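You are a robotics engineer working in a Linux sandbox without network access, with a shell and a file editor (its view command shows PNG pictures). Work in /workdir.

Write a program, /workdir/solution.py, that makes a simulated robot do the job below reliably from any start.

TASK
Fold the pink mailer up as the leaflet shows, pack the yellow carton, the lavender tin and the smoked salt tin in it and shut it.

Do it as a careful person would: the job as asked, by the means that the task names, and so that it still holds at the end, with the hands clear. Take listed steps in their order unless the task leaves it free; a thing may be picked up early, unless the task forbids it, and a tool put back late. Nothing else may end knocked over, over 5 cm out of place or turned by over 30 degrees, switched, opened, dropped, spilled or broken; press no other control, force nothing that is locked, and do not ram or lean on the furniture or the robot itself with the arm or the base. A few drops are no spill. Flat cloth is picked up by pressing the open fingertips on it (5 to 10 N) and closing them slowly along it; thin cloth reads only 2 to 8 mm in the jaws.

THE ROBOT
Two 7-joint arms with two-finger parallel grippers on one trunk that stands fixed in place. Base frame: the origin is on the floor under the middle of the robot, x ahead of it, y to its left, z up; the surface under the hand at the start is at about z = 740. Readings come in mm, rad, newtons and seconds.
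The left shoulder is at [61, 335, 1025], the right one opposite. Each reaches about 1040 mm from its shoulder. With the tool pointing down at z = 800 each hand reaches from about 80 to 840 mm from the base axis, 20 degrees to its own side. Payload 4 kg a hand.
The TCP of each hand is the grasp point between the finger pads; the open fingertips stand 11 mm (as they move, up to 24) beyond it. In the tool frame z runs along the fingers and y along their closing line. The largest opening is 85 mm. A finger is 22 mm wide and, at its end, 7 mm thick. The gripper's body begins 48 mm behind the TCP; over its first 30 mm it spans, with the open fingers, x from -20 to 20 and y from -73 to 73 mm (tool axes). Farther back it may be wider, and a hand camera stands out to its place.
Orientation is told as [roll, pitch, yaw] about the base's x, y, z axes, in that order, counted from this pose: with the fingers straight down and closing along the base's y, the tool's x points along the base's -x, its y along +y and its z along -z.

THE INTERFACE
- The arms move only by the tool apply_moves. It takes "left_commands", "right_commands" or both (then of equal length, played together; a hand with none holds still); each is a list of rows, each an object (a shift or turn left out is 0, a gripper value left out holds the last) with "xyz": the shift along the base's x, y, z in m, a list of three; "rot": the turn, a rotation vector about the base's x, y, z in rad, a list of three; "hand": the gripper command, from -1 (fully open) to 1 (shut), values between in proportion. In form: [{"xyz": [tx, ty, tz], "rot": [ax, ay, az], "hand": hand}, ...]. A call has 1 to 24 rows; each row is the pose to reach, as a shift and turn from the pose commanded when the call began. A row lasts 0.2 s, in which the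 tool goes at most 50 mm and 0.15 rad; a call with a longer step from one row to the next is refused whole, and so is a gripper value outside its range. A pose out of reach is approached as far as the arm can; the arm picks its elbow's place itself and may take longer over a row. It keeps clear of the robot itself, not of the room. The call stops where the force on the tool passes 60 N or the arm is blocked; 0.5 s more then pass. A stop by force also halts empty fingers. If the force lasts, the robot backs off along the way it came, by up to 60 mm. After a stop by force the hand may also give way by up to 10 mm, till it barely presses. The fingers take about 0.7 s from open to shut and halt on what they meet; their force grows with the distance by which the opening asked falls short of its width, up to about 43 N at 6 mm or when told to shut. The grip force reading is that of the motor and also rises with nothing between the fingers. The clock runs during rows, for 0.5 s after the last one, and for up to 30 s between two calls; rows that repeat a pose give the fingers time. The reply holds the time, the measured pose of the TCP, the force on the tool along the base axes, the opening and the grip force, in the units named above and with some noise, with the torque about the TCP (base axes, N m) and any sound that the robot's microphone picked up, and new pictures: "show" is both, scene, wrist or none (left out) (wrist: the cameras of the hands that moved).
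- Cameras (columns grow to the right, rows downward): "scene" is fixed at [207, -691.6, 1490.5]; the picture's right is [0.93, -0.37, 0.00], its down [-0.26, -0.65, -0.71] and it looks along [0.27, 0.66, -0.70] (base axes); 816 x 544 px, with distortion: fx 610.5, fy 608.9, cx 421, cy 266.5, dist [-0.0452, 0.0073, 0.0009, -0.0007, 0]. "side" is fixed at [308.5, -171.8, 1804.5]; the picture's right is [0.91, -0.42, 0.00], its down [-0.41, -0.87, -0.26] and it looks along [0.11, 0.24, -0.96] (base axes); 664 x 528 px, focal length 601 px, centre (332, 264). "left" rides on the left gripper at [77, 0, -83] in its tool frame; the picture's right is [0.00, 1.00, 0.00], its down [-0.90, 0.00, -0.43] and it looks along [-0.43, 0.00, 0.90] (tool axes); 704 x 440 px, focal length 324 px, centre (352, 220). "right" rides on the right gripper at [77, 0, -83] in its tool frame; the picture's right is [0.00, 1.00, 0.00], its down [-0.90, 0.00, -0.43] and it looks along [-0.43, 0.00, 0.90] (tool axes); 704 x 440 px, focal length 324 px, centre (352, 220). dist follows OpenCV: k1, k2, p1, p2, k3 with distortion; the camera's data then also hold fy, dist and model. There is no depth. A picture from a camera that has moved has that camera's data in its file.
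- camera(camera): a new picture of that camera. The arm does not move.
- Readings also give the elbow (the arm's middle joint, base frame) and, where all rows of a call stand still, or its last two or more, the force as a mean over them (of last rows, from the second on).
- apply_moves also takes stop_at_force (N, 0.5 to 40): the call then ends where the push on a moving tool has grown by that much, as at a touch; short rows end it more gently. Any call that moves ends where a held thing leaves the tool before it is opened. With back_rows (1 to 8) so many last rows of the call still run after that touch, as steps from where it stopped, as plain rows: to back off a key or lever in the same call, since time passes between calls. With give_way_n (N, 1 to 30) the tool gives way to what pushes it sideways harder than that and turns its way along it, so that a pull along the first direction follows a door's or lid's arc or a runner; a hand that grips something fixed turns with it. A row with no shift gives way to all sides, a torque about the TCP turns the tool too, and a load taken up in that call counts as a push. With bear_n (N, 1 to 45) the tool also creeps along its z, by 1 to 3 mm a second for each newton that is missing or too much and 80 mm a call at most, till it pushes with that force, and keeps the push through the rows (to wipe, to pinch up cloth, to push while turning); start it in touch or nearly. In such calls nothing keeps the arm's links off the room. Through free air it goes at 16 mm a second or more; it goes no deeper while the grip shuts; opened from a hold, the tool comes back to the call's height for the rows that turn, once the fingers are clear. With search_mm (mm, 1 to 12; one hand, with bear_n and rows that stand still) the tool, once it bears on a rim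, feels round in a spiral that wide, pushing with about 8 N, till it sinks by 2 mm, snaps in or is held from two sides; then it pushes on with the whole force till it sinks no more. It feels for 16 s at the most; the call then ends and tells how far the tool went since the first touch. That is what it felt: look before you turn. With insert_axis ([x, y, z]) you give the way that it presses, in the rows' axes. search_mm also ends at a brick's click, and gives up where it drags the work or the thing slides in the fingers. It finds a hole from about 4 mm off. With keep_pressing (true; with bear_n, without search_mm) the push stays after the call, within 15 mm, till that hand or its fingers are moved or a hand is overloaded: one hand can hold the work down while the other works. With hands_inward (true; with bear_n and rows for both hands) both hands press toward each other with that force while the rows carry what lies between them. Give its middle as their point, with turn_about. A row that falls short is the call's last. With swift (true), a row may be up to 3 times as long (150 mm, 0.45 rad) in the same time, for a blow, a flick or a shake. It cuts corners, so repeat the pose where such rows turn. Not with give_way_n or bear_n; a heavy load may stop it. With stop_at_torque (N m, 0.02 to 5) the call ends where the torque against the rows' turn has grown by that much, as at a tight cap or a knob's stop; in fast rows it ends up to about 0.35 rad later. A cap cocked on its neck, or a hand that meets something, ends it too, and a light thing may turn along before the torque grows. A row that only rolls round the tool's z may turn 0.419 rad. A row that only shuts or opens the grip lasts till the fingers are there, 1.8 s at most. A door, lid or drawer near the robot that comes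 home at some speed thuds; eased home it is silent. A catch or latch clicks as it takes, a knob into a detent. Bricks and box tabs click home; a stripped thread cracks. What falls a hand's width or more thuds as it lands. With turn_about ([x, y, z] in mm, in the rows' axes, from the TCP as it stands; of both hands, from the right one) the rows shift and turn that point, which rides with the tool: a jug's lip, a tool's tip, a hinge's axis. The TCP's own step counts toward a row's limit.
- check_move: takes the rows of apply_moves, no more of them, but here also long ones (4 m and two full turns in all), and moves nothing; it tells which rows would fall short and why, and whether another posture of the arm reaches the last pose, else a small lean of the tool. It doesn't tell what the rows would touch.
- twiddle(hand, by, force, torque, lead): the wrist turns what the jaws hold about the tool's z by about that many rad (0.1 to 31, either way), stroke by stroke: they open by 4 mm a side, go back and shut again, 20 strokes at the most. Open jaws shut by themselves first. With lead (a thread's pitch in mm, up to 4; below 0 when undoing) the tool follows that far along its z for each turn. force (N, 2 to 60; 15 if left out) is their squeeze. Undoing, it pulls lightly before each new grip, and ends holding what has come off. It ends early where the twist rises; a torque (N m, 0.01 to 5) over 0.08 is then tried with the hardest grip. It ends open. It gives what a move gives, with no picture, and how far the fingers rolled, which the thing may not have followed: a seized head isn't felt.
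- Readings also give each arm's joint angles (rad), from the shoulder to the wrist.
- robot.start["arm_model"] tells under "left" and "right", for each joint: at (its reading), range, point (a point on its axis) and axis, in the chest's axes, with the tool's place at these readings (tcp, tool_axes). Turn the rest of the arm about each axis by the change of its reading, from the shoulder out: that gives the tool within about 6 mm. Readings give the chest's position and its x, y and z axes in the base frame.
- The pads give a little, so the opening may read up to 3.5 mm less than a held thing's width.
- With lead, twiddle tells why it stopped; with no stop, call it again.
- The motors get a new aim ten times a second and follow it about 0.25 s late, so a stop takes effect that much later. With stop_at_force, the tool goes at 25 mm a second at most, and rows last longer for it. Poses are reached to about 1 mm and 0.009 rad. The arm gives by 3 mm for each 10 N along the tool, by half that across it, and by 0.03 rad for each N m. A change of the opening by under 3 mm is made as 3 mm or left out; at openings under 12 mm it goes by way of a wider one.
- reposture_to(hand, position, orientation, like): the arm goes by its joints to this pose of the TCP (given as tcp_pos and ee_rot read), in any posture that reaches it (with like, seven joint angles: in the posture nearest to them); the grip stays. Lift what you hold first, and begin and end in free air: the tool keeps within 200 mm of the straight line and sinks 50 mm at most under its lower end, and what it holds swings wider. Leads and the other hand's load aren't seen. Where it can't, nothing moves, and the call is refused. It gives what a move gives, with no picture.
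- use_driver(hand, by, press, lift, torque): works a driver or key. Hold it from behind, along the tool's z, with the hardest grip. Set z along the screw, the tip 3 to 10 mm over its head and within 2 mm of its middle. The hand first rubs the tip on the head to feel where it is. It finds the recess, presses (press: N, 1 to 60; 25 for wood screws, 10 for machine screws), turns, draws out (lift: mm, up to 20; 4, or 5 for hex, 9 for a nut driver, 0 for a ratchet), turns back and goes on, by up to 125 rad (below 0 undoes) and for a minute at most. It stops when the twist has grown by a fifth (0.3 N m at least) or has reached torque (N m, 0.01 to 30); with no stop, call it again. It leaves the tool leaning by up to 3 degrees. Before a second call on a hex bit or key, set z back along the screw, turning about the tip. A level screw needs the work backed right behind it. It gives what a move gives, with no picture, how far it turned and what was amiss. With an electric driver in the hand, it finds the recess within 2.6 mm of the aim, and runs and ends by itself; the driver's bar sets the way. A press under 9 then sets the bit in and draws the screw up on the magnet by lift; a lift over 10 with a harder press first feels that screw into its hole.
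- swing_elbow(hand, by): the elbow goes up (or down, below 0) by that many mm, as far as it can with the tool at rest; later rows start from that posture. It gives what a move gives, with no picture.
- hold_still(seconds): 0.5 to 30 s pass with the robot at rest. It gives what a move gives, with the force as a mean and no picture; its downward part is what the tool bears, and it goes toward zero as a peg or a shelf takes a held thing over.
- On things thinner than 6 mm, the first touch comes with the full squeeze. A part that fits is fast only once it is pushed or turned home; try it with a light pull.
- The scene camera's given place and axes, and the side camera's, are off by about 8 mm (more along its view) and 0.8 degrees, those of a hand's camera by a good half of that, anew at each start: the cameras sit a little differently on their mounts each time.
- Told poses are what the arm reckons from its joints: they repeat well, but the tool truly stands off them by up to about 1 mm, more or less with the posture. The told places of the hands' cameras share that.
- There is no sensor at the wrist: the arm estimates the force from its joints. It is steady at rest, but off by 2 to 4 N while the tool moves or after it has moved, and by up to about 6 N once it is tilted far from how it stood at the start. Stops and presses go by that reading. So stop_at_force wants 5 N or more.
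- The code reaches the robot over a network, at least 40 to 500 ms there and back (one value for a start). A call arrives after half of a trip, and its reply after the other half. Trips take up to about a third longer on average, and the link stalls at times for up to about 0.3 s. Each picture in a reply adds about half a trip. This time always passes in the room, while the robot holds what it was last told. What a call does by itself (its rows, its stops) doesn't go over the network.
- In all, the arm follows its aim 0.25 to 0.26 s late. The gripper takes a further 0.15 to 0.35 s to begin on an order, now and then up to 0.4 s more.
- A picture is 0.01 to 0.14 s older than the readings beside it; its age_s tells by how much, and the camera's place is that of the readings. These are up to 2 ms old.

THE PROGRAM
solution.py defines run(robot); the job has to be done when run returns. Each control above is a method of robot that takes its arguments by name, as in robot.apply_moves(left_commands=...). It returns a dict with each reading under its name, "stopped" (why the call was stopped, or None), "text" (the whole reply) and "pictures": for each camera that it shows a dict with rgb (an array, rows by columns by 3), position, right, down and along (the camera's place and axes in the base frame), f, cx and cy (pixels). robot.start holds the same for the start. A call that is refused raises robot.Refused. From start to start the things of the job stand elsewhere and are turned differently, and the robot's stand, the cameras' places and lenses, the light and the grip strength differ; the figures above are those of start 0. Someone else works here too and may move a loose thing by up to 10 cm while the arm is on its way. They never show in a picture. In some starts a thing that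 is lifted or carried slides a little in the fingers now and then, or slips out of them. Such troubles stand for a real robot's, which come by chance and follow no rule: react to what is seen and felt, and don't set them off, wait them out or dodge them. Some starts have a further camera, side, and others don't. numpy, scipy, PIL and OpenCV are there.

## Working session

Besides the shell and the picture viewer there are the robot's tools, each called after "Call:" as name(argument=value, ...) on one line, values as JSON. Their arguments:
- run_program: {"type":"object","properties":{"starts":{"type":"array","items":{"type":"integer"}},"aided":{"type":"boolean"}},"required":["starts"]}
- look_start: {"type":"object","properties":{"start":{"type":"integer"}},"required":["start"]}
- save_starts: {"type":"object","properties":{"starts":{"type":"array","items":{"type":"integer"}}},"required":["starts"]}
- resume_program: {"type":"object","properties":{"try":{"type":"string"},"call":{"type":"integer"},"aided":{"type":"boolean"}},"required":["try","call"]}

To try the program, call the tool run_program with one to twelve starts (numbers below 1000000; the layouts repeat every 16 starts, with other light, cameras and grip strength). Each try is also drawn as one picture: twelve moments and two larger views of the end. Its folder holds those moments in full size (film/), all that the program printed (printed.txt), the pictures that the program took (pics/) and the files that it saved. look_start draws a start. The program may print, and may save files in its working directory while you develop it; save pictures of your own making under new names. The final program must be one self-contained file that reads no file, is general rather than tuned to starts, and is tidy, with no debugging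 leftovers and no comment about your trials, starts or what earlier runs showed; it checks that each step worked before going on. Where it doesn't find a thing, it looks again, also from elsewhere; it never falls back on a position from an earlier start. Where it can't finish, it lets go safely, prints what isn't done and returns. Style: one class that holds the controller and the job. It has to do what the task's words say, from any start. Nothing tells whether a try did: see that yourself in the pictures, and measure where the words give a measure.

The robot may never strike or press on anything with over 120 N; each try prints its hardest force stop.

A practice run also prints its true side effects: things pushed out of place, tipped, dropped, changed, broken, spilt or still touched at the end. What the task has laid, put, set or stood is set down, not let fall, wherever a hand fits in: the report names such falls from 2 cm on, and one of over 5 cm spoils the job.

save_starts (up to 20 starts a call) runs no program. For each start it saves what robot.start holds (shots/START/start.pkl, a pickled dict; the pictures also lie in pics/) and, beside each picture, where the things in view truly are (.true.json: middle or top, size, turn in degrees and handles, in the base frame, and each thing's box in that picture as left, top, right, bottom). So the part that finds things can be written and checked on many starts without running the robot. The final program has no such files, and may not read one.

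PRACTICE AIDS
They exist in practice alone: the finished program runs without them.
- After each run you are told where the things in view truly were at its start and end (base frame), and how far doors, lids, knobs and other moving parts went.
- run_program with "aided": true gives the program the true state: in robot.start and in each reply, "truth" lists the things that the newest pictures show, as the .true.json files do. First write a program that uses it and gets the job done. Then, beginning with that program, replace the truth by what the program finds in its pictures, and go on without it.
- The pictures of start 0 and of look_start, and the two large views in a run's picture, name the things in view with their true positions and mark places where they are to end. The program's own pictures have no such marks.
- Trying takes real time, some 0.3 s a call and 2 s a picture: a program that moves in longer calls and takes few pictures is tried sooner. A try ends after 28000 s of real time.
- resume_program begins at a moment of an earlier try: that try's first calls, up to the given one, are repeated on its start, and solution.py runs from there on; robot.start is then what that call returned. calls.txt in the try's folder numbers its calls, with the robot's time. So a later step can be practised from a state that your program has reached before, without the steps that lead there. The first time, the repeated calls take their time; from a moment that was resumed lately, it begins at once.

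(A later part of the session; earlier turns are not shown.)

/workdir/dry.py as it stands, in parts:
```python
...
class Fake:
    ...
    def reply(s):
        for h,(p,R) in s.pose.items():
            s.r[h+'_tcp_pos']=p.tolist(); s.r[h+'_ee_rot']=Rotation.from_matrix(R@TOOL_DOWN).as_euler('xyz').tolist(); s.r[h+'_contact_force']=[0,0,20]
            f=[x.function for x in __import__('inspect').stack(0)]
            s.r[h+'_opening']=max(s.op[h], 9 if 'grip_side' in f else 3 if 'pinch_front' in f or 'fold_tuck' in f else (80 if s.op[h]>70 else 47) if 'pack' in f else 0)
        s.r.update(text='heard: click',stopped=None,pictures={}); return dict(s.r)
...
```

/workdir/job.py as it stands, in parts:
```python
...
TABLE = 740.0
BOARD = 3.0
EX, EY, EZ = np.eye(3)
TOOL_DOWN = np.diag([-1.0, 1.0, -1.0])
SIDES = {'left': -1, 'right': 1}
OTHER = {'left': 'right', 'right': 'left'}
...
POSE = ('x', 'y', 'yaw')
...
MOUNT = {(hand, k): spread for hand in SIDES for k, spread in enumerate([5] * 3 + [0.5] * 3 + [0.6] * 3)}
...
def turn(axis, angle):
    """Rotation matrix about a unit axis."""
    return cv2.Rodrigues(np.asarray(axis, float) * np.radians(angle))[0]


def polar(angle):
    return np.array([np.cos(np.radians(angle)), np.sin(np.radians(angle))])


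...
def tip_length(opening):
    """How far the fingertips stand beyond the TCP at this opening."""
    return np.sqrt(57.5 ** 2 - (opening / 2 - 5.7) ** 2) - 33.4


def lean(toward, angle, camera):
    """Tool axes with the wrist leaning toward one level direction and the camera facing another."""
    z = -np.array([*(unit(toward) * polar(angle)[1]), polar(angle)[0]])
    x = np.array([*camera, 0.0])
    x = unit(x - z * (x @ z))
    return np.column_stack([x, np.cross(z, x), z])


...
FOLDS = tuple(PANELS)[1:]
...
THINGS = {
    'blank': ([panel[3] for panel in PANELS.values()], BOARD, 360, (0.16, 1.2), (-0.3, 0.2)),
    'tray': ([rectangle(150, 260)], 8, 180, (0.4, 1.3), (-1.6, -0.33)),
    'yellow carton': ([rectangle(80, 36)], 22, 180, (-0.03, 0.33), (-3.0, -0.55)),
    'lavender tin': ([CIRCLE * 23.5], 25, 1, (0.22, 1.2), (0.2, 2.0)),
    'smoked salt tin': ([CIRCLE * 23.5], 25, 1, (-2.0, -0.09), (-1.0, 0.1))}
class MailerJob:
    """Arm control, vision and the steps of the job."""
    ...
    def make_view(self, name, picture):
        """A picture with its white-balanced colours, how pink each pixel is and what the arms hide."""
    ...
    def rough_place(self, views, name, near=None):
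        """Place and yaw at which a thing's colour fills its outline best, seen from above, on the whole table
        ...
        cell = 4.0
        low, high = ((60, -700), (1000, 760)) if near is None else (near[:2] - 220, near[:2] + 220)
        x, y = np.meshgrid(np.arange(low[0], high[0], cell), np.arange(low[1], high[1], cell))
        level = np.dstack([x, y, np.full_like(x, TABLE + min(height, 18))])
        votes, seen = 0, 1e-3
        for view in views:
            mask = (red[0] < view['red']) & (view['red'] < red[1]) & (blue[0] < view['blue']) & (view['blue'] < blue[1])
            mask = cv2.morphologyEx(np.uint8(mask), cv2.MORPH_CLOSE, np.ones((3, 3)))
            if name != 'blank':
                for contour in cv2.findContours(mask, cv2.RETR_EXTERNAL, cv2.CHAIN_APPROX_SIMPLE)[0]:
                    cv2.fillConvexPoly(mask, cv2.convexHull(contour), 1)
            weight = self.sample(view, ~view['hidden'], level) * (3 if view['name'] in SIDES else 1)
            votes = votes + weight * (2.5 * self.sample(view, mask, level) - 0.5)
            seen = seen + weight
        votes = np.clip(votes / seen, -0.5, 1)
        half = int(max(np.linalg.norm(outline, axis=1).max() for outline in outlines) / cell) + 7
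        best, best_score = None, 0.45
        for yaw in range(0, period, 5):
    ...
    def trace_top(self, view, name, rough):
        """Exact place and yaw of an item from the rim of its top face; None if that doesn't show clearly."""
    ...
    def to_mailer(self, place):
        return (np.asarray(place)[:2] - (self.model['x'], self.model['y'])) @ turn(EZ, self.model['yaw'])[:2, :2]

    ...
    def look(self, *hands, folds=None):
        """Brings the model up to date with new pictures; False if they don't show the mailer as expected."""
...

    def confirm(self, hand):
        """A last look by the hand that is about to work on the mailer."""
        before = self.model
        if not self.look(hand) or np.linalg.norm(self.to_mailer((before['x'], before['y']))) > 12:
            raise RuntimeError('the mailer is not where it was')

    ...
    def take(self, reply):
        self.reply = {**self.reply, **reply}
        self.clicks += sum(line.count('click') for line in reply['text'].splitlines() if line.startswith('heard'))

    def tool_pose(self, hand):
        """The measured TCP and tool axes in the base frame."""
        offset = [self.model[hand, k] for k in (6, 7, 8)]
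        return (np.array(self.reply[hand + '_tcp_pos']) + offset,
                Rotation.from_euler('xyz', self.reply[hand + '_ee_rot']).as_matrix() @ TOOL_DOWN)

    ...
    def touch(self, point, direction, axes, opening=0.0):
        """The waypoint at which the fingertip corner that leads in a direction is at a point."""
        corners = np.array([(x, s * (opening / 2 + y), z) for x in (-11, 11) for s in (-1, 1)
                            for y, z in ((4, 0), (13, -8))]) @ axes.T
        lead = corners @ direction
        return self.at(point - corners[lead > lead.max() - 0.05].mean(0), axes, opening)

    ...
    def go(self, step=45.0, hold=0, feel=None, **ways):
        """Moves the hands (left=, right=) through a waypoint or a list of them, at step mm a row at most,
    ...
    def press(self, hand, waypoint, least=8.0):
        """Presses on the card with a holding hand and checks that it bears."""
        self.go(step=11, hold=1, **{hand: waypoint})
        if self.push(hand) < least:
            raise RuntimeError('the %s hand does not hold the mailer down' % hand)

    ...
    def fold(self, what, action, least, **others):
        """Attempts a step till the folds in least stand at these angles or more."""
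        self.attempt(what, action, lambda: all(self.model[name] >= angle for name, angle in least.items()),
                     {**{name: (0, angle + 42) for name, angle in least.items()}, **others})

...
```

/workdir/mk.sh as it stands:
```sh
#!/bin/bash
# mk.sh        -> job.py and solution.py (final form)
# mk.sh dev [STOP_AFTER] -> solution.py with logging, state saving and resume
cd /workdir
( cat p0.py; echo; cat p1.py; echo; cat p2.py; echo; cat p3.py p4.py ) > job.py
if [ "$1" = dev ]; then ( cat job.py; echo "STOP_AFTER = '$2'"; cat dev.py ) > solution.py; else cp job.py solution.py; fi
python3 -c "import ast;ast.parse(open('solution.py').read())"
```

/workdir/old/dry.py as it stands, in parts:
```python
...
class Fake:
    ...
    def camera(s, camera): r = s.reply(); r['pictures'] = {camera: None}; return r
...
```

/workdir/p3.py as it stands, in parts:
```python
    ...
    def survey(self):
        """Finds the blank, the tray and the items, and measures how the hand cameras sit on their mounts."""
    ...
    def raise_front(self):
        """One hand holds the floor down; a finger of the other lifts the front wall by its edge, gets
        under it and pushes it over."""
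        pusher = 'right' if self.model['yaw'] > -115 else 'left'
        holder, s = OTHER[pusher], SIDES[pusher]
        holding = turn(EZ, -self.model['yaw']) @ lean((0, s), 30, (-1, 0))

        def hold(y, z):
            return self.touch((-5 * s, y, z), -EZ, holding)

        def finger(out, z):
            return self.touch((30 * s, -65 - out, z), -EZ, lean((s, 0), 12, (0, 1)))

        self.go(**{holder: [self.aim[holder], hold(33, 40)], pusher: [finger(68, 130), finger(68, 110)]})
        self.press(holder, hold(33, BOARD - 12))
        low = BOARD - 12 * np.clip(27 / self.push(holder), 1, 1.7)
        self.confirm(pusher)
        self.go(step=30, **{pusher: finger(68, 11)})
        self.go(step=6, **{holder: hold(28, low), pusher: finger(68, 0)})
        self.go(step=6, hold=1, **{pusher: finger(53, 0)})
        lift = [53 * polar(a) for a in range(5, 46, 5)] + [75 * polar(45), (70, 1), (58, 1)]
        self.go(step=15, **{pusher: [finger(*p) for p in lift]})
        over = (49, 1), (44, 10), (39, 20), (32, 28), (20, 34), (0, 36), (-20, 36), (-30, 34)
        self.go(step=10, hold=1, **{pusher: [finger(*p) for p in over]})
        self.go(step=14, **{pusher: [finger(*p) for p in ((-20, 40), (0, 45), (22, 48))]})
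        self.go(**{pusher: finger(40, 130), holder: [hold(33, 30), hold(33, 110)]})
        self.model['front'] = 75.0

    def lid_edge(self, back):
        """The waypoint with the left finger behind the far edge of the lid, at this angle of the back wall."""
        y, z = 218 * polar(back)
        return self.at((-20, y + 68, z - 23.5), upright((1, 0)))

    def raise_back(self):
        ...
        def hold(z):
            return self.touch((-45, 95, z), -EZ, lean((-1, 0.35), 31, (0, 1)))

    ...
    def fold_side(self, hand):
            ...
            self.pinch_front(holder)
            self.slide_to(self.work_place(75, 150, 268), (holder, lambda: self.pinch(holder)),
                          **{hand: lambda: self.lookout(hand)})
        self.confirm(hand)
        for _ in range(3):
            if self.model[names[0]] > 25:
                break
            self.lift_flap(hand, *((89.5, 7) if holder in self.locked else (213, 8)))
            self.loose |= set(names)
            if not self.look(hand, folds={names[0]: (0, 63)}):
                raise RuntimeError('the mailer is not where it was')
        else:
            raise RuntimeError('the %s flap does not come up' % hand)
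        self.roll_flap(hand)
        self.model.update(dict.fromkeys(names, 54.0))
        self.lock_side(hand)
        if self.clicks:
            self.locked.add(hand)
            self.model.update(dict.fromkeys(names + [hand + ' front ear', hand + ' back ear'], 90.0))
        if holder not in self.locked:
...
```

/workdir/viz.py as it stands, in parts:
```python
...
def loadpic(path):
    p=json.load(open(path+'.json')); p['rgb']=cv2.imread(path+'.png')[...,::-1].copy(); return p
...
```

View /workdir/v/a.png

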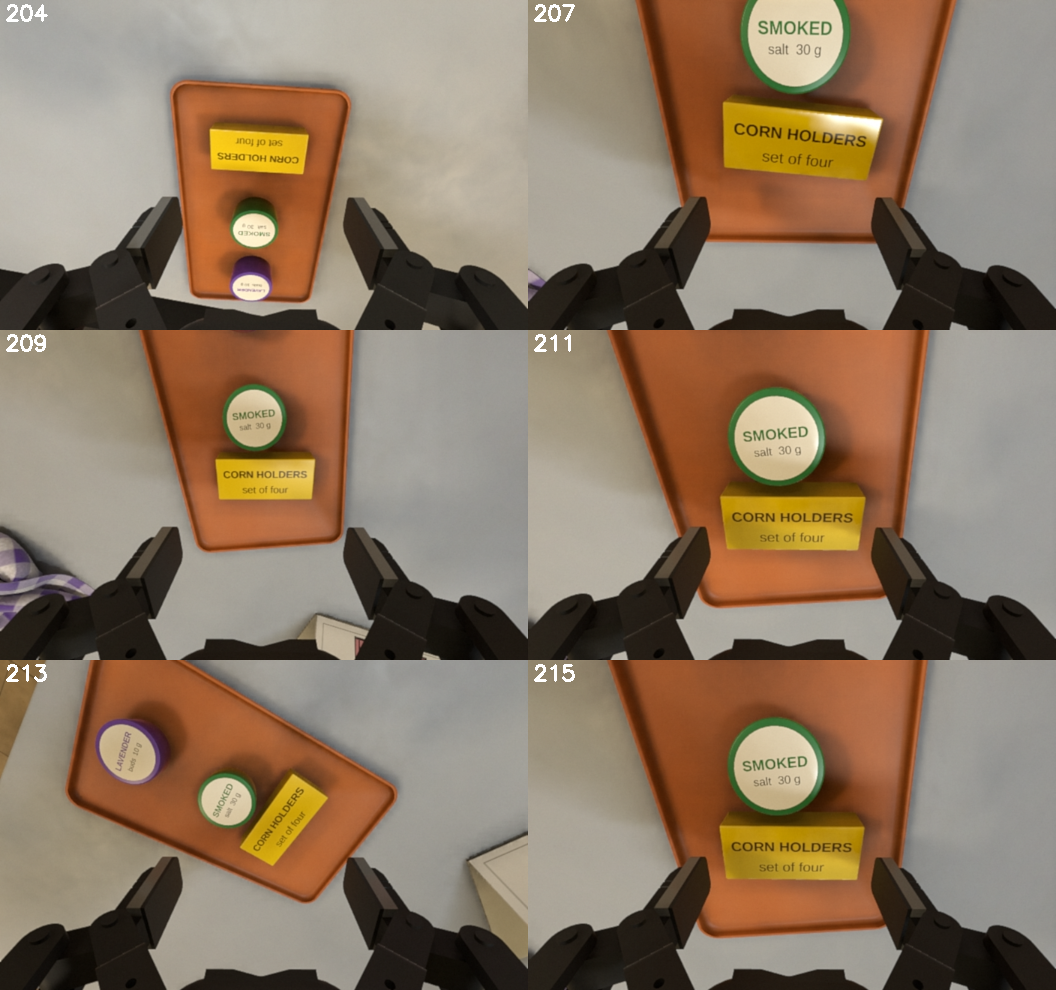

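```bash
cd /workdir && cat viz.py | head -30; cat > rp.py <<'E'
"""offline replay of item looks from an unlogged run: view(run, n, cam)"""
import numpy as np,cv2,json,viz
ns={}; exec(open('job.py').read(),ns); globals().update(ns)
np.set_printoptions(precision=1,suppress=True,linewidth=200)
def job(tray):
    j=MailerJob.__new__(MailerJob); j.model=dict.fromkeys(POSE+FOLDS+tuple(MOUNT),0.0); j.model.update(x=425,y=230,yaw=-90); j.tray=np.array(tray,float); j.items={}; j.loose=set(); return j
def view(j,f,cam='right',op=85):
    p=viz.loadpic(f)
    C=np.array([p['right'],p['down'],p['along']]).T; T=np.array([[0,1,0],[-.9026,0,-.4305],[-.4305,0,.9026]]).T
    A=C@np.linalg.inv(T); tcp=np.array(p['position'])-A@[77,0,-83]
    u,_,vt=np.linalg.svd(A); A=u@vt
    o=OTHER[cam]
    j.reply={cam+'_tcp_pos':tcp,cam+'_ee_rot':Rotation.from_matrix(A@TOOL_DOWN).as_euler('xyz'),cam+'_opening':op,cam+'_elbow':[200,-400*SIDES[cam],1400],
      o+'_tcp_pos':[400,-600*SIDES[o],1200],o+'_ee_rot':[0,0,0],o+'_opening':30,o+'_elbow':[200,-400*SIDES[o],1400]}
    v=j.make_view(cam,p); v['rgb']=p['rgb']; v['tcp']=tcp; return v
E
python3 - <<'E'
from rp import *
j=job([417,-204,102]); near=np.array([470,-190,100.])
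for n in (204,207,209,211,213,215,217,219,221,223,238,240,242):
    v=view(j,'runs/066_start131/pics/%d_right'%n)
    r=j.rough_place([v],'yellow carton',near); t=None if r is None else j.trace_top(v,'yellow carton',r)
    print(n,v['tcp'],r,t)
E
```

```text
import json,glob,pickle,numpy as np,cv2
def project(p,P):
    d=np.asarray(P,float)-np.asarray(p['position'])
    z=d@np.asarray(p['along']); x=d@np.asarray(p['right'])/z; y=d@np.asarray(p['down'])/z
    if 'dist' in p:
        k1,k2,p1,p2,k3=p['dist']; r2=x*x+y*y; s=1+k1*r2+k2*r2*r2+k3*r2**3
        x,y=x*s+2*p1*x*y+p2*(r2+2*x*x), y*s+p1*(r2+2*y*y)+2*p2*x*y
    u=p['cx']+p['f']*x; v=p['cy']+p.get('fy',p['f'])*y
    u=np.where(z>1,u,-1e4)
    return np.stack([u,v],-1)
def topview(p,x0=100,x1=1100,y0=-600,y1=800,res=2.5,z=741):
    xs=np.arange(x1,x0,-res); ys=np.arange(y1,y0,-res)
    X,Y=np.meshgrid(xs,ys,indexing='ij')
    uv=project(p,np.stack([X,Y,np.full_like(X,z)],-1)).astype(np.float32)
    return cv2.remap(p['rgb'],uv[...,0],uv[...,1],cv2.INTER_LINEAR)
def truth(i):
    T={}
    for f in glob.glob(f'/workdir/shots/{i}/pics/*.true.json'):
        for t in json.load(open(f))['things']: T[t['name']]=t
    return T
def start(i): return pickle.load(open(f'/workdir/shots/{i}/start.pkl','rb'))
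def loadpic(path):
    p=json.load(open(path+'.json')); p['rgb']=cv2.imread(path+'.png')[...,::-1].copy(); return p
def mview(p,Mo,yaw,x0=-230,x1=230,y0=-130,y1=290,res=0.3,z=743):
    xs=np.arange(x0,x1,res); ys=np.arange(y1,y0,-res)
    X,Y=np.meshgrid(xs,ys); a=np.radians(yaw)
    P=np.stack([Mo[0]+np.cos(a)*X-np.sin(a)*Y,Mo[1]+np.sin(a)*X+np.cos(a)*Y,np.full_like(X,z)],-1)
    uv=project(p,P).astype(np.float32)
    im=cv2.remap(p['rgb'],uv[...,0],uv[...,1],cv2.INTER_CUBIC)
    return im
204 [ 496.3 -193.6  860.8] [ 498. -190.  100.] [ 499.4 -190.2  102.1]
207 [ 494.5 -190.6  792.5] [ 462. -194.   95.] None
209 [ 463.3 -193.8  860.2] [ 458. -194.   95.] None
211 [ 463.4 -193.4  791.9] [ 438. -198.   40.] None
213 [ 443.5 -193.8  860.2] [ 458. -190.   95.] [ 458.6 -191.3   96.6]
215 [ 463.6 -193.2  792.3] [ 438. -198.   40.] None
217 [ 439.2 -193.2  860.1] [ 458. -190.   95.] [ 458.2 -191.1   96.6]
219 [ 463.1 -192.5  792.5] [ 438. -198.   40.] None
221 [ 439.2 -197.3  860.1] [ 458. -190.   95.] [ 458.6 -191.6   96.6]
223 [ 463.6 -194.   792.2] [ 438. -198.   40.] None
238 [ 456.1 -197.7  860.4] [ 442. -202.  165.] None
240 [ 463.9 -192.7  791.9] [ 438. -198.   40.] None
242 [ 440.  -197.4  860.3] [ 458. -190.   95.] [ 458.6 -191.3   96.6]
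```

```bash
cd /workdir && python3 - <<'E'
from rp import *
j=job([417,-204,102]); ims=[]
for n in (207,209,211,238):
    v=view(j,'runs/066_start131/pics/%d_right'%n)
    _,_,_,red,blue=THINGS['yellow carton']
    mask=(red[0]<v['red'])&(v['red']<red[1])&(blue[0]<v['blue'])&(v['blue']<blue[1])
    im=v['rgb'][...,::-1].copy(); im[mask]=(255,0,0); ims.append(im)
    if n==211:
        for nm,(x,y) in dict(label=(330,105),rim=(272,140),carton=(330,262),cartonside=(350,215),tray=(480,150),table=(620,150)).items(): print(nm,v['rgb'][y,x],'%.2f %.2f'%(v['red'][y,x],v['blue'][y,x]))
cv2.imwrite('v/a.png',np.vstack([np.hstack(ims[:2]),np.hstack(ims[2:])]))
E
```

```text
label [231 212 178] 0.07 -0.12
rim [ 57 103  47] -0.51 -0.63
carton [203 163  37] 0.19 -1.24
cartonside [60 41  4] 0.29 -1.20
tray [179 112  78] 0.42 -0.28
table [155 155 153] -0.01 0.03
```

View /workdir/v/a.png

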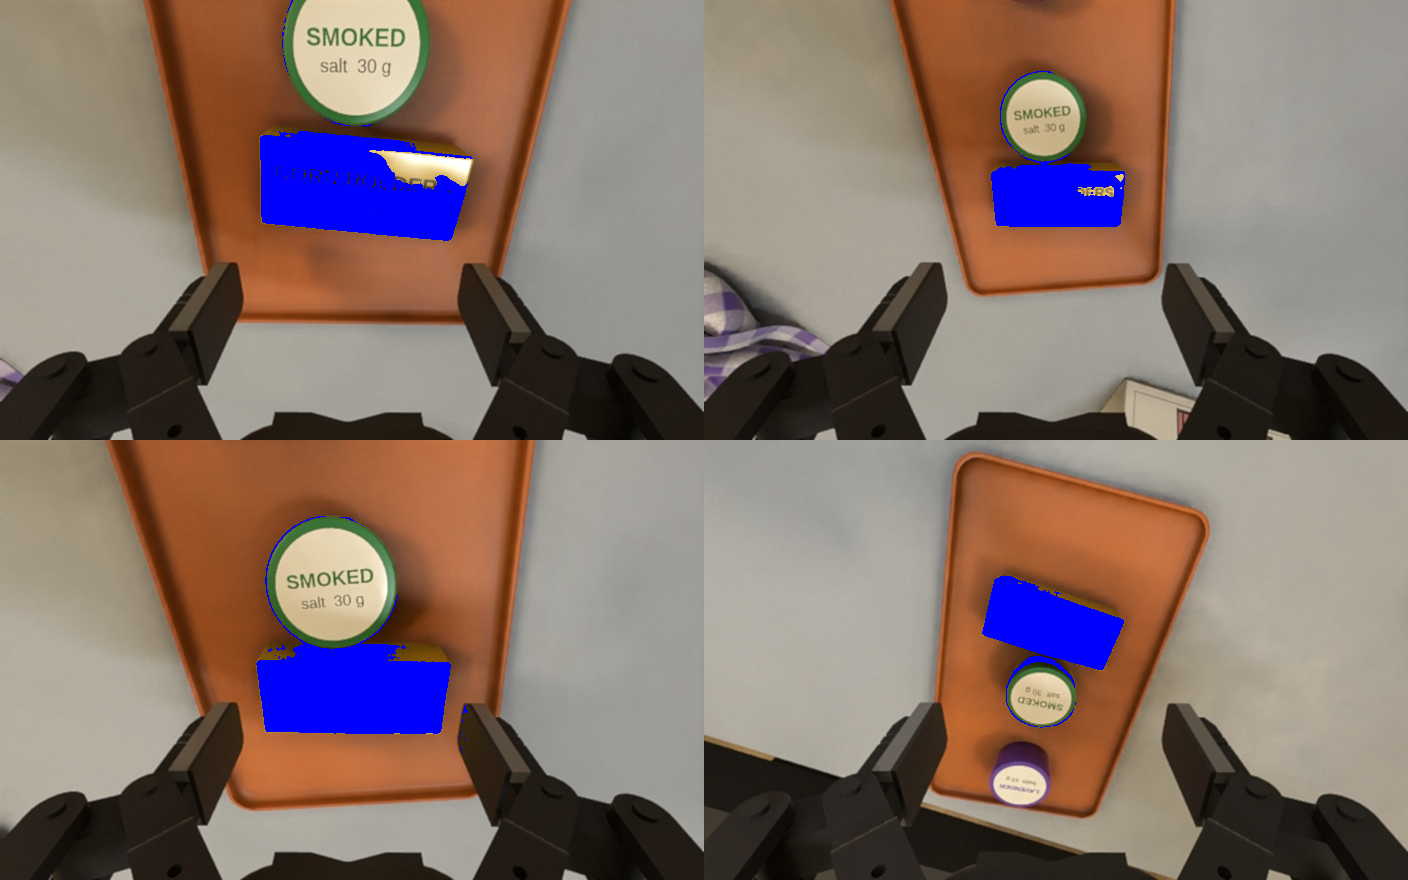

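```bash
cd /workdir && for s in 137 129 122 123 125 134 128; do echo "== $s"; sed -n 14,50p runs/066_start$s/calls.txt | awk '{printf "%s:%s%s ", $1,$2,substr($4,1,1)}'; echo; done; echo; echo 119;  sed -n 14,50p runs/060_start119/calls.txt | awk '{printf "%s:%s%s ", $1,$2,substr($4,1,1)}'; cat runs/060_start119/printed.txt; cat dev.py; cat exp.py
```

```text
== 137
14:27.9c 15:30.3a 16:31.6a 17:33.0a 18:37.0a 19:38.5a 20:42.9a 21:47.1a 22:50.9a 23:52.5a 24:52.7c 25:53.0c 26:59.2a 27:61.1a 28:61.3c 29:62.9a 30:64.0a 31:65.6a 32:70.3a 33:74.4a 34:76.1a 35:77.7a 36:81.7a 37:81.9c 38:82.2c 39:85.2a 40:87.1a 41:89.4a 42:89.6c 43:93.4a 44:95.3a 45:98.6a 46:100.1a 47:102.2a 48:106.1a 49:110.4a 50:112.6a 
== 129
14:27.4c 15:29.3a 16:30.5a 17:32.1a 18:36.2a 19:38.4a 20:42.5a 21:46.1a 22:49.6a 23:51.2a 24:51.6c 25:52.1c 26:58.1a 27:60.2a 28:60.5c 29:62.5a 30:63.7a 31:65.5a 32:69.6a 33:73.8a 34:75.7a 35:77.3a 36:80.6a 37:81.0c 38:81.5c 39:83.8a 40:86.4a 41:89.5a 42:89.9c 43:93.8a 44:95.9a 45:99.3a 46:101.0a 47:103.2a 48:107.2a 49:111.7a 50:113.9a 
== 122
14:26.5a 15:26.7c 16:28.2a 17:29.3a 18:30.7a 19:34.6a 20:38.7a 21:40.3a 22:41.7a 23:45.9a 24:46.0c 25:46.3c 26:53.3a 27:54.6a 28:56.5a 29:56.6c 30:58.5a 31:59.6a 32:61.0a 33:64.9a 34:69.0a 35:70.7a 36:72.1a 37:75.8a 38:75.9c 39:76.2c 40:82.2a 41:84.0a 42:84.2c 43:85.9a 44:87.0a 45:88.4a 46:92.3a 47:94.2a 48:98.0a 49:101.5a 50:104.7a 
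== 123
14:23.5c 15:24.9a 16:25.9a 17:27.2a 18:31.1a 19:32.5a 20:36.6a 21:40.4a 22:43.1a 23:44.5a 24:44.6c 25:44.7c 26:50.1a 27:51.9a 28:51.9c 29:53.5a 30:54.5a 31:55.9a 32:59.6a 33:61.6a 34:65.1a 35:68.3a 36:71.5a 37:72.9a 38:73.0c 39:73.1c 40:78.5a 41:80.3a 42:80.3c 43:81.9a 44:82.8a 45:84.2a 46:88.0a 47:91.9a 48:93.5a 49:94.9a 50:97.8a 
== 125
14:37.8c 15:39.2a 16:40.2a 17:41.6a 18:45.4a 19:47.4a 20:50.8a 21:54.2a 22:57.0a 23:58.3a 24:58.4c 25:58.6c 26:64.0a 27:65.8a 28:65.9c 29:68.2a 30:69.2a 31:70.5a 32:74.3a 33:78.4a 34:80.7a 35:82.1a 36:86.3a 37:86.4c 38:86.6c 39:89.0a 40:91.3a 41:94.1a 42:94.2c 43:97.8a 44:99.6a 45:102.8a 46:104.2a 47:106.2a 48:110.0a 49:114.2a 50:116.2a 
== 134
14:36.4c 15:38.5a 16:40.0a 17:41.7a 18:45.9a 19:50.2a 20:52.2a 21:54.2a 22:58.1a 23:58.6c 24:59.4c 25:65.5a 26:67.7a 27:68.2c 28:70.4a 29:71.8a 30:73.5a 31:77.7a 32:79.7a 33:83.6a 34:87.5a 35:91.2a 36:93.1a 37:93.6c 38:94.3c 39:100.0a 40:102.2a 41:102.6c 42:104.7a 43:106.0a 44:107.8a 45:112.1a 46:114.3a 47:119.3a 48:123.1a 49:126.7a 50:128.5a 
== 128
14:28.9c 15:30.7a 16:31.9a 17:33.5a 18:37.5a 19:41.7a 20:43.5a 21:45.2a 22:49.0a 23:49.3c 24:49.8c 25:52.5a 26:55.1a 27:57.9a 28:58.2c 29:62.1a 30:64.1a 31:67.6a 32:69.2a 33:71.5a 34:75.5a 35:80.0a 36:82.3a 37:85.7a 38:87.5a 39:88.8a 40:90.5a 41:90.9c 42:91.4c 43:93.7a 44:96.0a 45:96.3c 46:102.9a 47:104.6a 48:105.6a 49:106.8a 50:108.0a 

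119
14:23.5c 15:25.1a 16:26.1a 17:27.5a 18:28.4a 19:32.5a 20:36.2a 21:39.7a 22:41.0a 23:41.2c 24:41.3c 25:47.0a 26:48.8a 27:48.9c 28:50.5a 29:51.5a 30:52.8a 31:56.8a 32:60.8a 33:63.1a 34:64.5a 35:69.0a 36:69.1c 37:69.2c 38:72.0a 39:74.5a 40:76.9a 41:77.0c 42:80.5a 43:82.7a 44:85.8a 45:87.2a 46:89.2a 47:93.0a 48:97.2a 49:99.3a 50:102.9a raising the front wall: stopped in row 2 (left hand): the force on the tool passed its limit at 60 N (the readings are from after the stop); the commanded pose is now the measured one
The mailer is folded, packed and shut.
import glob, pickle, time
np.set_printoptions(precision=1, suppress=True, linewidth=200)
NAMES = {'front': 'front wall', 'back': 'back wall', 'lid': 'lid', 'tuck': 'tuck flap', **{'%s %s' % (s, a): '%s %s' % (s, b) for s in SIDES for a, b in (('front ear', 'front ear'), ('back ear', 'back ear'), ('outer', 'outer wall'), ('top', 'wall top'), ('inner', 'inner wall'), ('wing', 'lid wing'))}}
def short(k): return k if ' ' not in k else ''.join(w[0] for w in k.split())
class Stop(Exception): pass
class Dev(MailerJob):
    def __init__(s, robot):
        s.T = {}; s.n = 0; s.skip = None; s.looks = []; s.out = open('log.txt', 'a') if not getattr(robot, 'dry', 0) is True else None
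        super().__init__(robot); s.note(robot.start)
        if robot.start['clock'] > 1:
            for f in sorted(glob.glob('/workdir/runs/*/state_*.pkl'))[::-1]:
                if abs(float(f.split('_')[-1][:-4]) - robot.start['clock']) > 2.5: continue
                d = pickle.load(open(f, 'rb'))
                if all(np.linalg.norm(np.array(d['reply'][h + '_tcp_pos']) - robot.start[h + '_tcp_pos']) < 1.5 for h in SIDES):
                    d.pop('reply'); s.__dict__.update(d); s.saved = set(s.loose), dict(s.model); print('resumed', f, s.skip); break
            else: raise Stop('no state')
    def say(s, *a):
        if s.out: print('[%d %.0fs]' % (s.n, s.reply['clock']), *a, file=s.out, flush=True)
    def note(s, r):
        tr = r.get('truth') or []
        if isinstance(tr, dict): tr = tr.get('things', tr)
        for t in tr: s.T[t['name']] = t
    def take(s, r):
        super().take(r); s.n += 1; s.note(r)
        if r.get('stopped'): s.say('STOP', r['stopped'][:110])
        for l in r['text'].splitlines():
            if l.startswith('heard') or 'out of reach' in l: s.say(l[:130])
    def tip(s, h):
        p, R = s.tool_pose(h); p = p + R[:, 2] * tip_length(min(s.gap(h), 85)); return np.array([*s.to_mailer(p), p[2] - TABLE])
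    def go(s, step=45.0, hold=0, feel=None, **ways):
        try: super().go(step, hold, feel, **ways)
        finally: s.say('  go', *['%s %s F%s o%.1f' % (h[0].upper(), s.tip(h), turn(EZ, -s.model['yaw']) @ s.reply[h + '_contact_force'], s.gap(h)) for h in SIDES])
    def true(s):
        if 'pink mailer' not in s.T: return {}
        m = s.T['pink mailer']; out = dict(x=m['centre'][0], y=m['centre'][1], yaw=m['yaw'])
        out.update({k: s.T['pink mailer ' + n]['now'] for k, n in NAMES.items() if 'pink mailer ' + n in s.T}); return out
    def state(s, m):
        t = s.true(); f = lambda k: '%s=%.0f' % (short(k), m[k]) + ('(%.0f)' % t[k] if k in t and abs(t[k] - m[k]) > (1.5 if k in POSE else 3) else '')
        return ' '.join(f(k) for k in POSE + FOLDS if k in POSE or abs(m[k]) > 0.5 or abs(t.get(k, 0)) > 3)
    def fit_mailer(s, views, model, folds):
        t0 = time.process_time(); m, sup = super().fit_mailer(views, model, folds)
        s.say('LOOK', ''.join(v['name'][0] for v in views), 'sup %.2f cpu %.1f' % (sup, time.process_time() - t0), s.state(m)); s.sup = sup
        s.looks.append(dict(n=s.n, cams=[v['name'] for v in views], model=dict(model), folds=folds, loose=set(s.loose), fit=dict(m), sup=sup, true=s.true(), reply={k: v for k, v in s.reply.items() if k not in ('pictures', 'text', 'truth')}))
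        pickle.dump(s.looks, open('looks.pkl', 'wb')); return m, sup
    def spot_item(s, name, hand='right'):
        ok = super().spot_item(name, hand); t = s.T.get(name)
        s.say('SPOT', name, ok, s.items[name], t and (t['centre'], t['yaw'], t['tilt']))
        s.looks.append(dict(n=s.n, cams=[hand], model=dict(s.model), item=name, place=s.items[name], tray=s.tray, true=t, reply={k: v for k, v in s.reply.items() if k not in ('pictures', 'text', 'truth')}))
        pickle.dump(s.looks, open('looks.pkl', 'wb')); return ok
    def survey(s):
        if s.skip: return
        super().survey(); s.say('survey', s.state(s.model), s.items, s.span)
    def attempt(s, what, action, done, folds=None):
        if s.skip and s.skip != what: return
        if s.skip: s.loose, s.model = s.saved
        s.skip = what; s.say('=====', what); n0 = s.n; count = [0]
        if s.out: pickle.dump({k: ({a: b for a, b in v.items() if a != 'pictures'} if k == 'reply' else v) for k, v in s.__dict__.items() if k not in ('robot', 'out', 'looks')}, open('state_%.1f.pkl' % s.reply['clock'], 'wb'))
        s.skip = None; before = s.model.copy()
        def counted(): count[0] += 1; action()
        try: super().attempt(what, counted, done, folds)
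        finally:
            t = s.true(); keys = [k for k in FOLDS if abs(s.model[k] - before[k]) > 8 or abs(t.get(k, s.model[k]) - s.model[k]) > 8]
            line = ['%d-%d %.0fs %s x%d sup %.2f' % (n0, s.n, s.reply['clock'], what.split(' the ')[-1], count[0], getattr(s, 'sup', 0)), *['%s=%.0f' % (short(k), s.model[k]) + ('(%.0f)' % t[k] if k in t else '') for k in keys]]
            s.say('DONE', *line)
            if count[0] > 1 or getattr(s, 'sup', 0) < 0.75: print(*line)
        if STOP_AFTER and STOP_AFTER in what: raise Stop()
def run(robot):
    try: Dev(robot).run()
    except Stop as e: print('stop', e)
import glob, pickle
np.set_printoptions(precision=1, suppress=True, linewidth=200)
def setup(robot, run, n):
    j = MailerJob(robot); e = [e for e in pickle.load(open('/workdir/runs/%s/looks.pkl' % run, 'rb')) if e['n'] <= n and 'fit' in e][-1]
    j.model = dict(e['fit']); j.resync(); return j
def tr(j, tag, cam='scene', hand='right'):
    r = j.robot.camera(camera=cam); j.take(r); t = r.get('truth') or []
    if isinstance(t, dict): t = t.get('things', t)
    p, R = j.tool_pose(hand); p = p + R[:, 2] * tip_length(min(j.gap(hand), 85))
    print(tag, np.array([*j.to_mailer(p), p[2] - TABLE]), 'F', turn(EZ, -j.model['yaw']) @ j.reply[hand + '_contact_force'], 'o%.1f' % j.gap(hand), 'clicks', j.clicks,
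          *['%s=%.1f' % (''.join(w[0] for w in x['name'].split()[2:]), x['now']) for x in t if 'now' in x and (hand in x['name'] or x['name'].endswith(('front wall', 'back wall'))) and 'wing' not in x['name']])
```

```bash
cd /workdir && cat > e.py <<'E'
def run(robot):
    j = MailerJob(robot)
    def T():
        r = robot.camera(camera='right'); j.take(r); t = r['truth']; t = t.get('things', t) if isinstance(t, dict) else t
        return {x['name']: x for x in t}
    t = T(); m = t['pink mailer']; j.model.update(x=m['centre'][0], y=m['centre'][1], yaw=m['yaw'])
    finger = lambda out, z: j.touch((30, -65 - out, z), -EZ, lean((1, 0), 12, (0, 1)))
    def F(h): return np.round(turn(EZ, -j.model['yaw']) @ j.reply[h + '_contact_force']).astype(int).tolist()
    def tip(h):
        p, R = j.tool_pose(h); p = p + R[:, 2] * tip_length(0); return np.array([*j.to_mailer(p), p[2] - TABLE])
    def show(tag):
        t = T(); m = t.get('pink mailer'); w = t.get('pink mailer front wall')
        print(tag, 'R', tip('right'), F('right'), 'L', tip('left'), F('left'), 'wall', w and w['now'], 'blank', m and (j.to_mailer(m['centre']), m['centre'][2], m.get('tilt')))
    show('start')
    for p in (53, 1), (49, 1), (46.5, 5.5), (44, 10), (41.5, 15), (39, 20), (35.5, 24), (32, 28), (26, 31), (20, 34), (0, 36):
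        try: j.go(step=10, **{'right': finger(*p)})
        except RuntimeError as e: show('STOP %s' % (p,)); break
        show(p)
E
cat job.py exp.py e.py > solution.py
```

```text
(no output)
```

Call:
resume_program(try="066_start129", call=18, aided=true)

```text
start 129: the program ran to its end; ended at 45 s after 12 calls; force stops 1, the hardest at 60 N; side effects: gift box is still touched; picture: runs/067_start129/film.png
truly, at the start (base frame, mm): pink mailer middle [446.0, 102.0, 741.0], turned -86.0 degrees; yellow carton middle [746.0, -187.0, 755.0], turned 111.0 degrees; pink mailer inside top [450.0, 102.0, 743.0], turned -86.0 degrees; lavender tin middle [596.0, -244.0, 756.0], turned 111.0 degrees; smoked salt tin middle [671.0, -215.0, 756.0], turned 111.0 degrees; pink mailer front wall middle [362.0, 95.0, 741.0], turned to 0.0 degrees (shut 90.0, open 0.0); pink mailer back wall middle [531.0, 108.0, 741.0], turned to -0.0 degrees (shut 90.0, open 0.0); pink mailer left outer wall middle [437.0, 220.0, 741.0], turned to -0.0 degrees (shut 90.0, open 0.0); pink mailer left front ear middle [355.0, 204.0, 741.0], turned to -0.0 degrees (shut 90.0, open 0.0); pink mailer left back ear middle [521.0, 216.0, 741.0], turned to 0.0 degrees (shut 90.0, open 0.0); pink mailer right outer wall middle [455.0, -17.0, 741.0], turned to -0.0 degrees (shut 90.0, open 0.0); pink mailer left wall top middle [435.0, 254.0, 741.0], turned to 0.0 degrees (shut 90.0, open 0.0); pink mailer right inner wall middle [460.0, -84.0, 741.0], turned to 0.0 degrees (shut 90.0, open 0.0); pink mailer right front ear middle [372.0, -13.0, 741.0], turned to -0.0 degrees (shut 90.0, open 0.0); pink mailer right back ear middle [537.0, 0.0, 741.0], turned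 to 0.0 degrees (shut 90.0, open 0.0); pink mailer right wall top middle [458.0, -51.0, 741.0], turned to 0.0 degrees (shut 90.0, open 0.0)
truly, at the end (base frame, mm): pink mailer middle [459.0, 101.0, 741.0], turned -83.0 degrees; yellow carton middle [746.0, -187.0, 755.0], turned 111.0 degrees; pink mailer inside top [463.0, 102.0, 743.0], turned -83.0 degrees; lavender tin middle [596.0, -244.0, 756.0], turned 111.0 degrees; smoked salt tin middle [671.0, -215.0, 756.0], turned 111.0 degrees; pink mailer front wall middle [375.0, 91.0, 742.0], turned to 1.1 degrees (shut 90.0, open 0.0); pink mailer back wall middle [543.0, 112.0, 742.0], turned to 0.2 degrees (shut 90.0, open 0.0); pink mailer right front ear middle [390.0, -17.0, 742.0], turned to 0.3 degrees (shut 90.0, open 0.0); pink mailer left outer wall middle [444.0, 220.0, 742.0], turned to 0.1 degrees (shut 90.0, open 0.0); pink mailer left back ear middle [527.0, 220.0, 742.0], turned to 0.1 degrees (shut 90.0, open 0.0); pink mailer right outer wall middle [474.0, -17.0, 742.0], turned to 0.4 degrees (shut 90.0, open 0.0); pink mailer right back ear middle [555.0, 4.0, 742.0], turned to 0.5 degrees (shut 90.0, open 0.0); pink mailer left wall top middle [439.0, 253.0, 742.0], turned to -0.1 degrees (shut 90.0, open 0.0); pink mailer lid middle [625.0, 123.0, 742.0], turned to -0.3 degrees (shut 90.0, open 0.0); pink mailer left front ear middle [362.0, 199.0, 742.0], turned to 0.0 degrees (shut 90.0, open 0.0); pink mailer left lid wing middle [612.0, 221.0, 742.0], turned to 0.0 degrees (shut 90.0, open 0.0)
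truly, parts that move: pink mailer front wall turns from 90 (shut) to 0 (open) degrees: 0 at the start, 0 to 7 on the way, 1.1 at the end; pink mailer back wall turns from 90 (shut) to 0 (open) degrees: -0 at the start, -0 to 0.2 on the way, 0.2 at the end; pink mailer left outer wall turns from 90 (shut) to 0 (open) degrees: -0 at the start, -0 to 0.4 on the way, 0.1 at the end; pink mailer left front ear turns from 90 (shut) to 0 (open) degrees: -0 at the start, -0 to -0 on the way, 0 at the end; pink mailer left back ear turns from 90 (shut) to 0 (open) degrees: 0 at the start, 0 to 0.1 on the way, 0.1 at the end; pink mailer right outer wall turns from 90 (shut) to 0 (open) degrees: -0 at the start, -0 to 0.5 on the way, 0.4 at the end; pink mailer left wall top turns from 90 (shut) to 0 (open) degrees: 0 at the start, -0.1 to 0 on the way, -0.1 at the end; pink mailer right inner wall turns from 90 (shut) to 0 (open) degrees: 0 at the start, 0 to 0 on the way, 0 at the end
start R [  25.4 -125.9    0.6] [-1, -5, 1] L [-1.1 34.2  3.8] [-3, 3, 25] wall -0.0 blank (array([0., 0.]), 741.0, 0)
(53, 1) R [  26.2 -125.4    0.9] [-1, -14, 2] L [-0.9 34.5  3.9] [-3, 4, 25] wall -0.0 blank (array([0.1, 1. ]), 741.0, 0)
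(49, 1) R [  28.1 -121.1    1.1] [2, -13, 0] L [-1.4 34.8  4. ] [-4, 4, 25] wall 0.1 blank (array([0.4, 5. ]), 741.0, 0)
(46.5, 5.5) R [  28.2 -120.6    3.9] [2, -15, -2] L [-1.5 34.9  3.6] [-4, 4, 24] wall 3.1 blank (array([0.4, 5. ]), 741.0, 0)
(44, 10) R [  28.7 -119.2    8.5] [3, -16, -2] L [-1.4 35.7  3.7] [-3, 6, 24] wall 7.0 blank (array([0.5, 6. ]), 741.0, 0)
STOP (41.5, 15) R [  28.6 -117.3   10.4] [0, -1, 1] L [-1.8 35.8  4.9] [1, -1, 3] wall 1.1 blank (array([ 1., 12.]), 741.0, 0)
```

```bash
cd /workdir && python3 - <<'E'
s=open('p3.py').read()
a=s.index("        self.go(**{holder: [self.aim[holder], hold(33, 40)]")
b=s.index("        over = (49, 1)")
new='''        self.go(**{holder: [self.aim[holder], hold(33, 40)], pusher: [finger(68, 130), finger(68, 110)]})
        self.press(holder, hold(33, BOARD - 12))
        firm = hold(28, BOARD - 12 * np.clip(37 / self.push(holder), 1, 1.7))
        self.confirm(pusher)
        for _ in range(3):
            self.go(step=30, **{pusher: finger(68, 11)})
            self.go(step=6, **{holder: firm, pusher: finger(68, -1)})
            self.go(step=6, hold=1, **{pusher: finger(53, -1)})
            # The edge must be pushed hard enough to rise by friction, but not so hard that the blank slides.
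            push = -polar(self.model['yaw'] + 90) @ self.reply[pusher + '_contact_force'][:2]
            radius = 53 + np.clip(0.6 * (push - 17), -7, 2)
            lift = [radius * polar(a) for a in (0, *range(0, 46, 5))] + [75 * polar(45), (68, 110)]
            self.go(step=15, hold=1, **{pusher: [finger(*p) for p in lift]})
            self.confirm(pusher, {'front': (0, 49)})
            if self.model['front'] > 14:
                break
        else:
            raise RuntimeError('the front wall does not come up')
        self.go(step=30, **{pusher: [finger(70, 11), finger(68, 1), finger(58, 1)]})
'''
s=s[:a]+new+s[b:]
s=s.replace('''            self.loose |= set(names)
            if not self.look(hand, folds={names[0]: (0, 63)}):
                raise RuntimeError('the mailer is not where it was')
''','''            self.loose |= set(names)
            if not self.look(hand, folds={names[0]: (0, 63)}):
                raise RuntimeError('the mailer is not where it was')
''')
open('p3.py','w').write(s)
s=open('p2.py').read()
s=s.replace("def confirm(self, hand):","def confirm(self, hand, folds=None):").replace("if not self.look(hand) or np.linalg.norm","if not self.look(hand, folds=folds) or np.linalg.norm")
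open('p2.py','w').write(s)
s=open('p1.py').read()
s=s.replace("            if name != 'blank':\n","            if name not in ('blank', 'yellow carton'):\n")
open('p1.py','w').write(s)
E
./mk.sh; awk 'length>120' solution.py
cat > e.py <<'E'
class X(MailerJob):
    log = []
    def go(s, step=45.0, hold=0, feel=None, **ways):
        super().go(step, hold, feel, **ways)
        if step == 6 and hold == 1:
            h = list(ways)[0]; s.log.append('P%.0f H%.0f' % (-polar(s.model['yaw'] + 90) @ s.reply[h + '_contact_force'][:2], s.push(OTHER[h])))
    def fit_mailer(s, views, model, folds):
        m, sup = super().fit_mailer(views, model, folds)
        t = s.reply['truth']; t = t.get('things', t) if isinstance(t, dict) else t; t = {x['name']: x for x in t}
        if folds: s.log.append('w%.0f(%s) sup%.2f d%.1f' % (m['front'], t.get('pink mailer front wall', {}).get('now'), sup, np.hypot(m['x'] - model['x'], m['y'] - model['y'])))
        return m, sup
def run(robot):
    j = X(robot); j.survey()
    try: j.fold('raising the front wall', j.raise_front, {'front': 55})
    finally: print(*j.log, sep=' | ')
E
cat job.py exp.py e.py > solution.py
```

```text
(no output)
```

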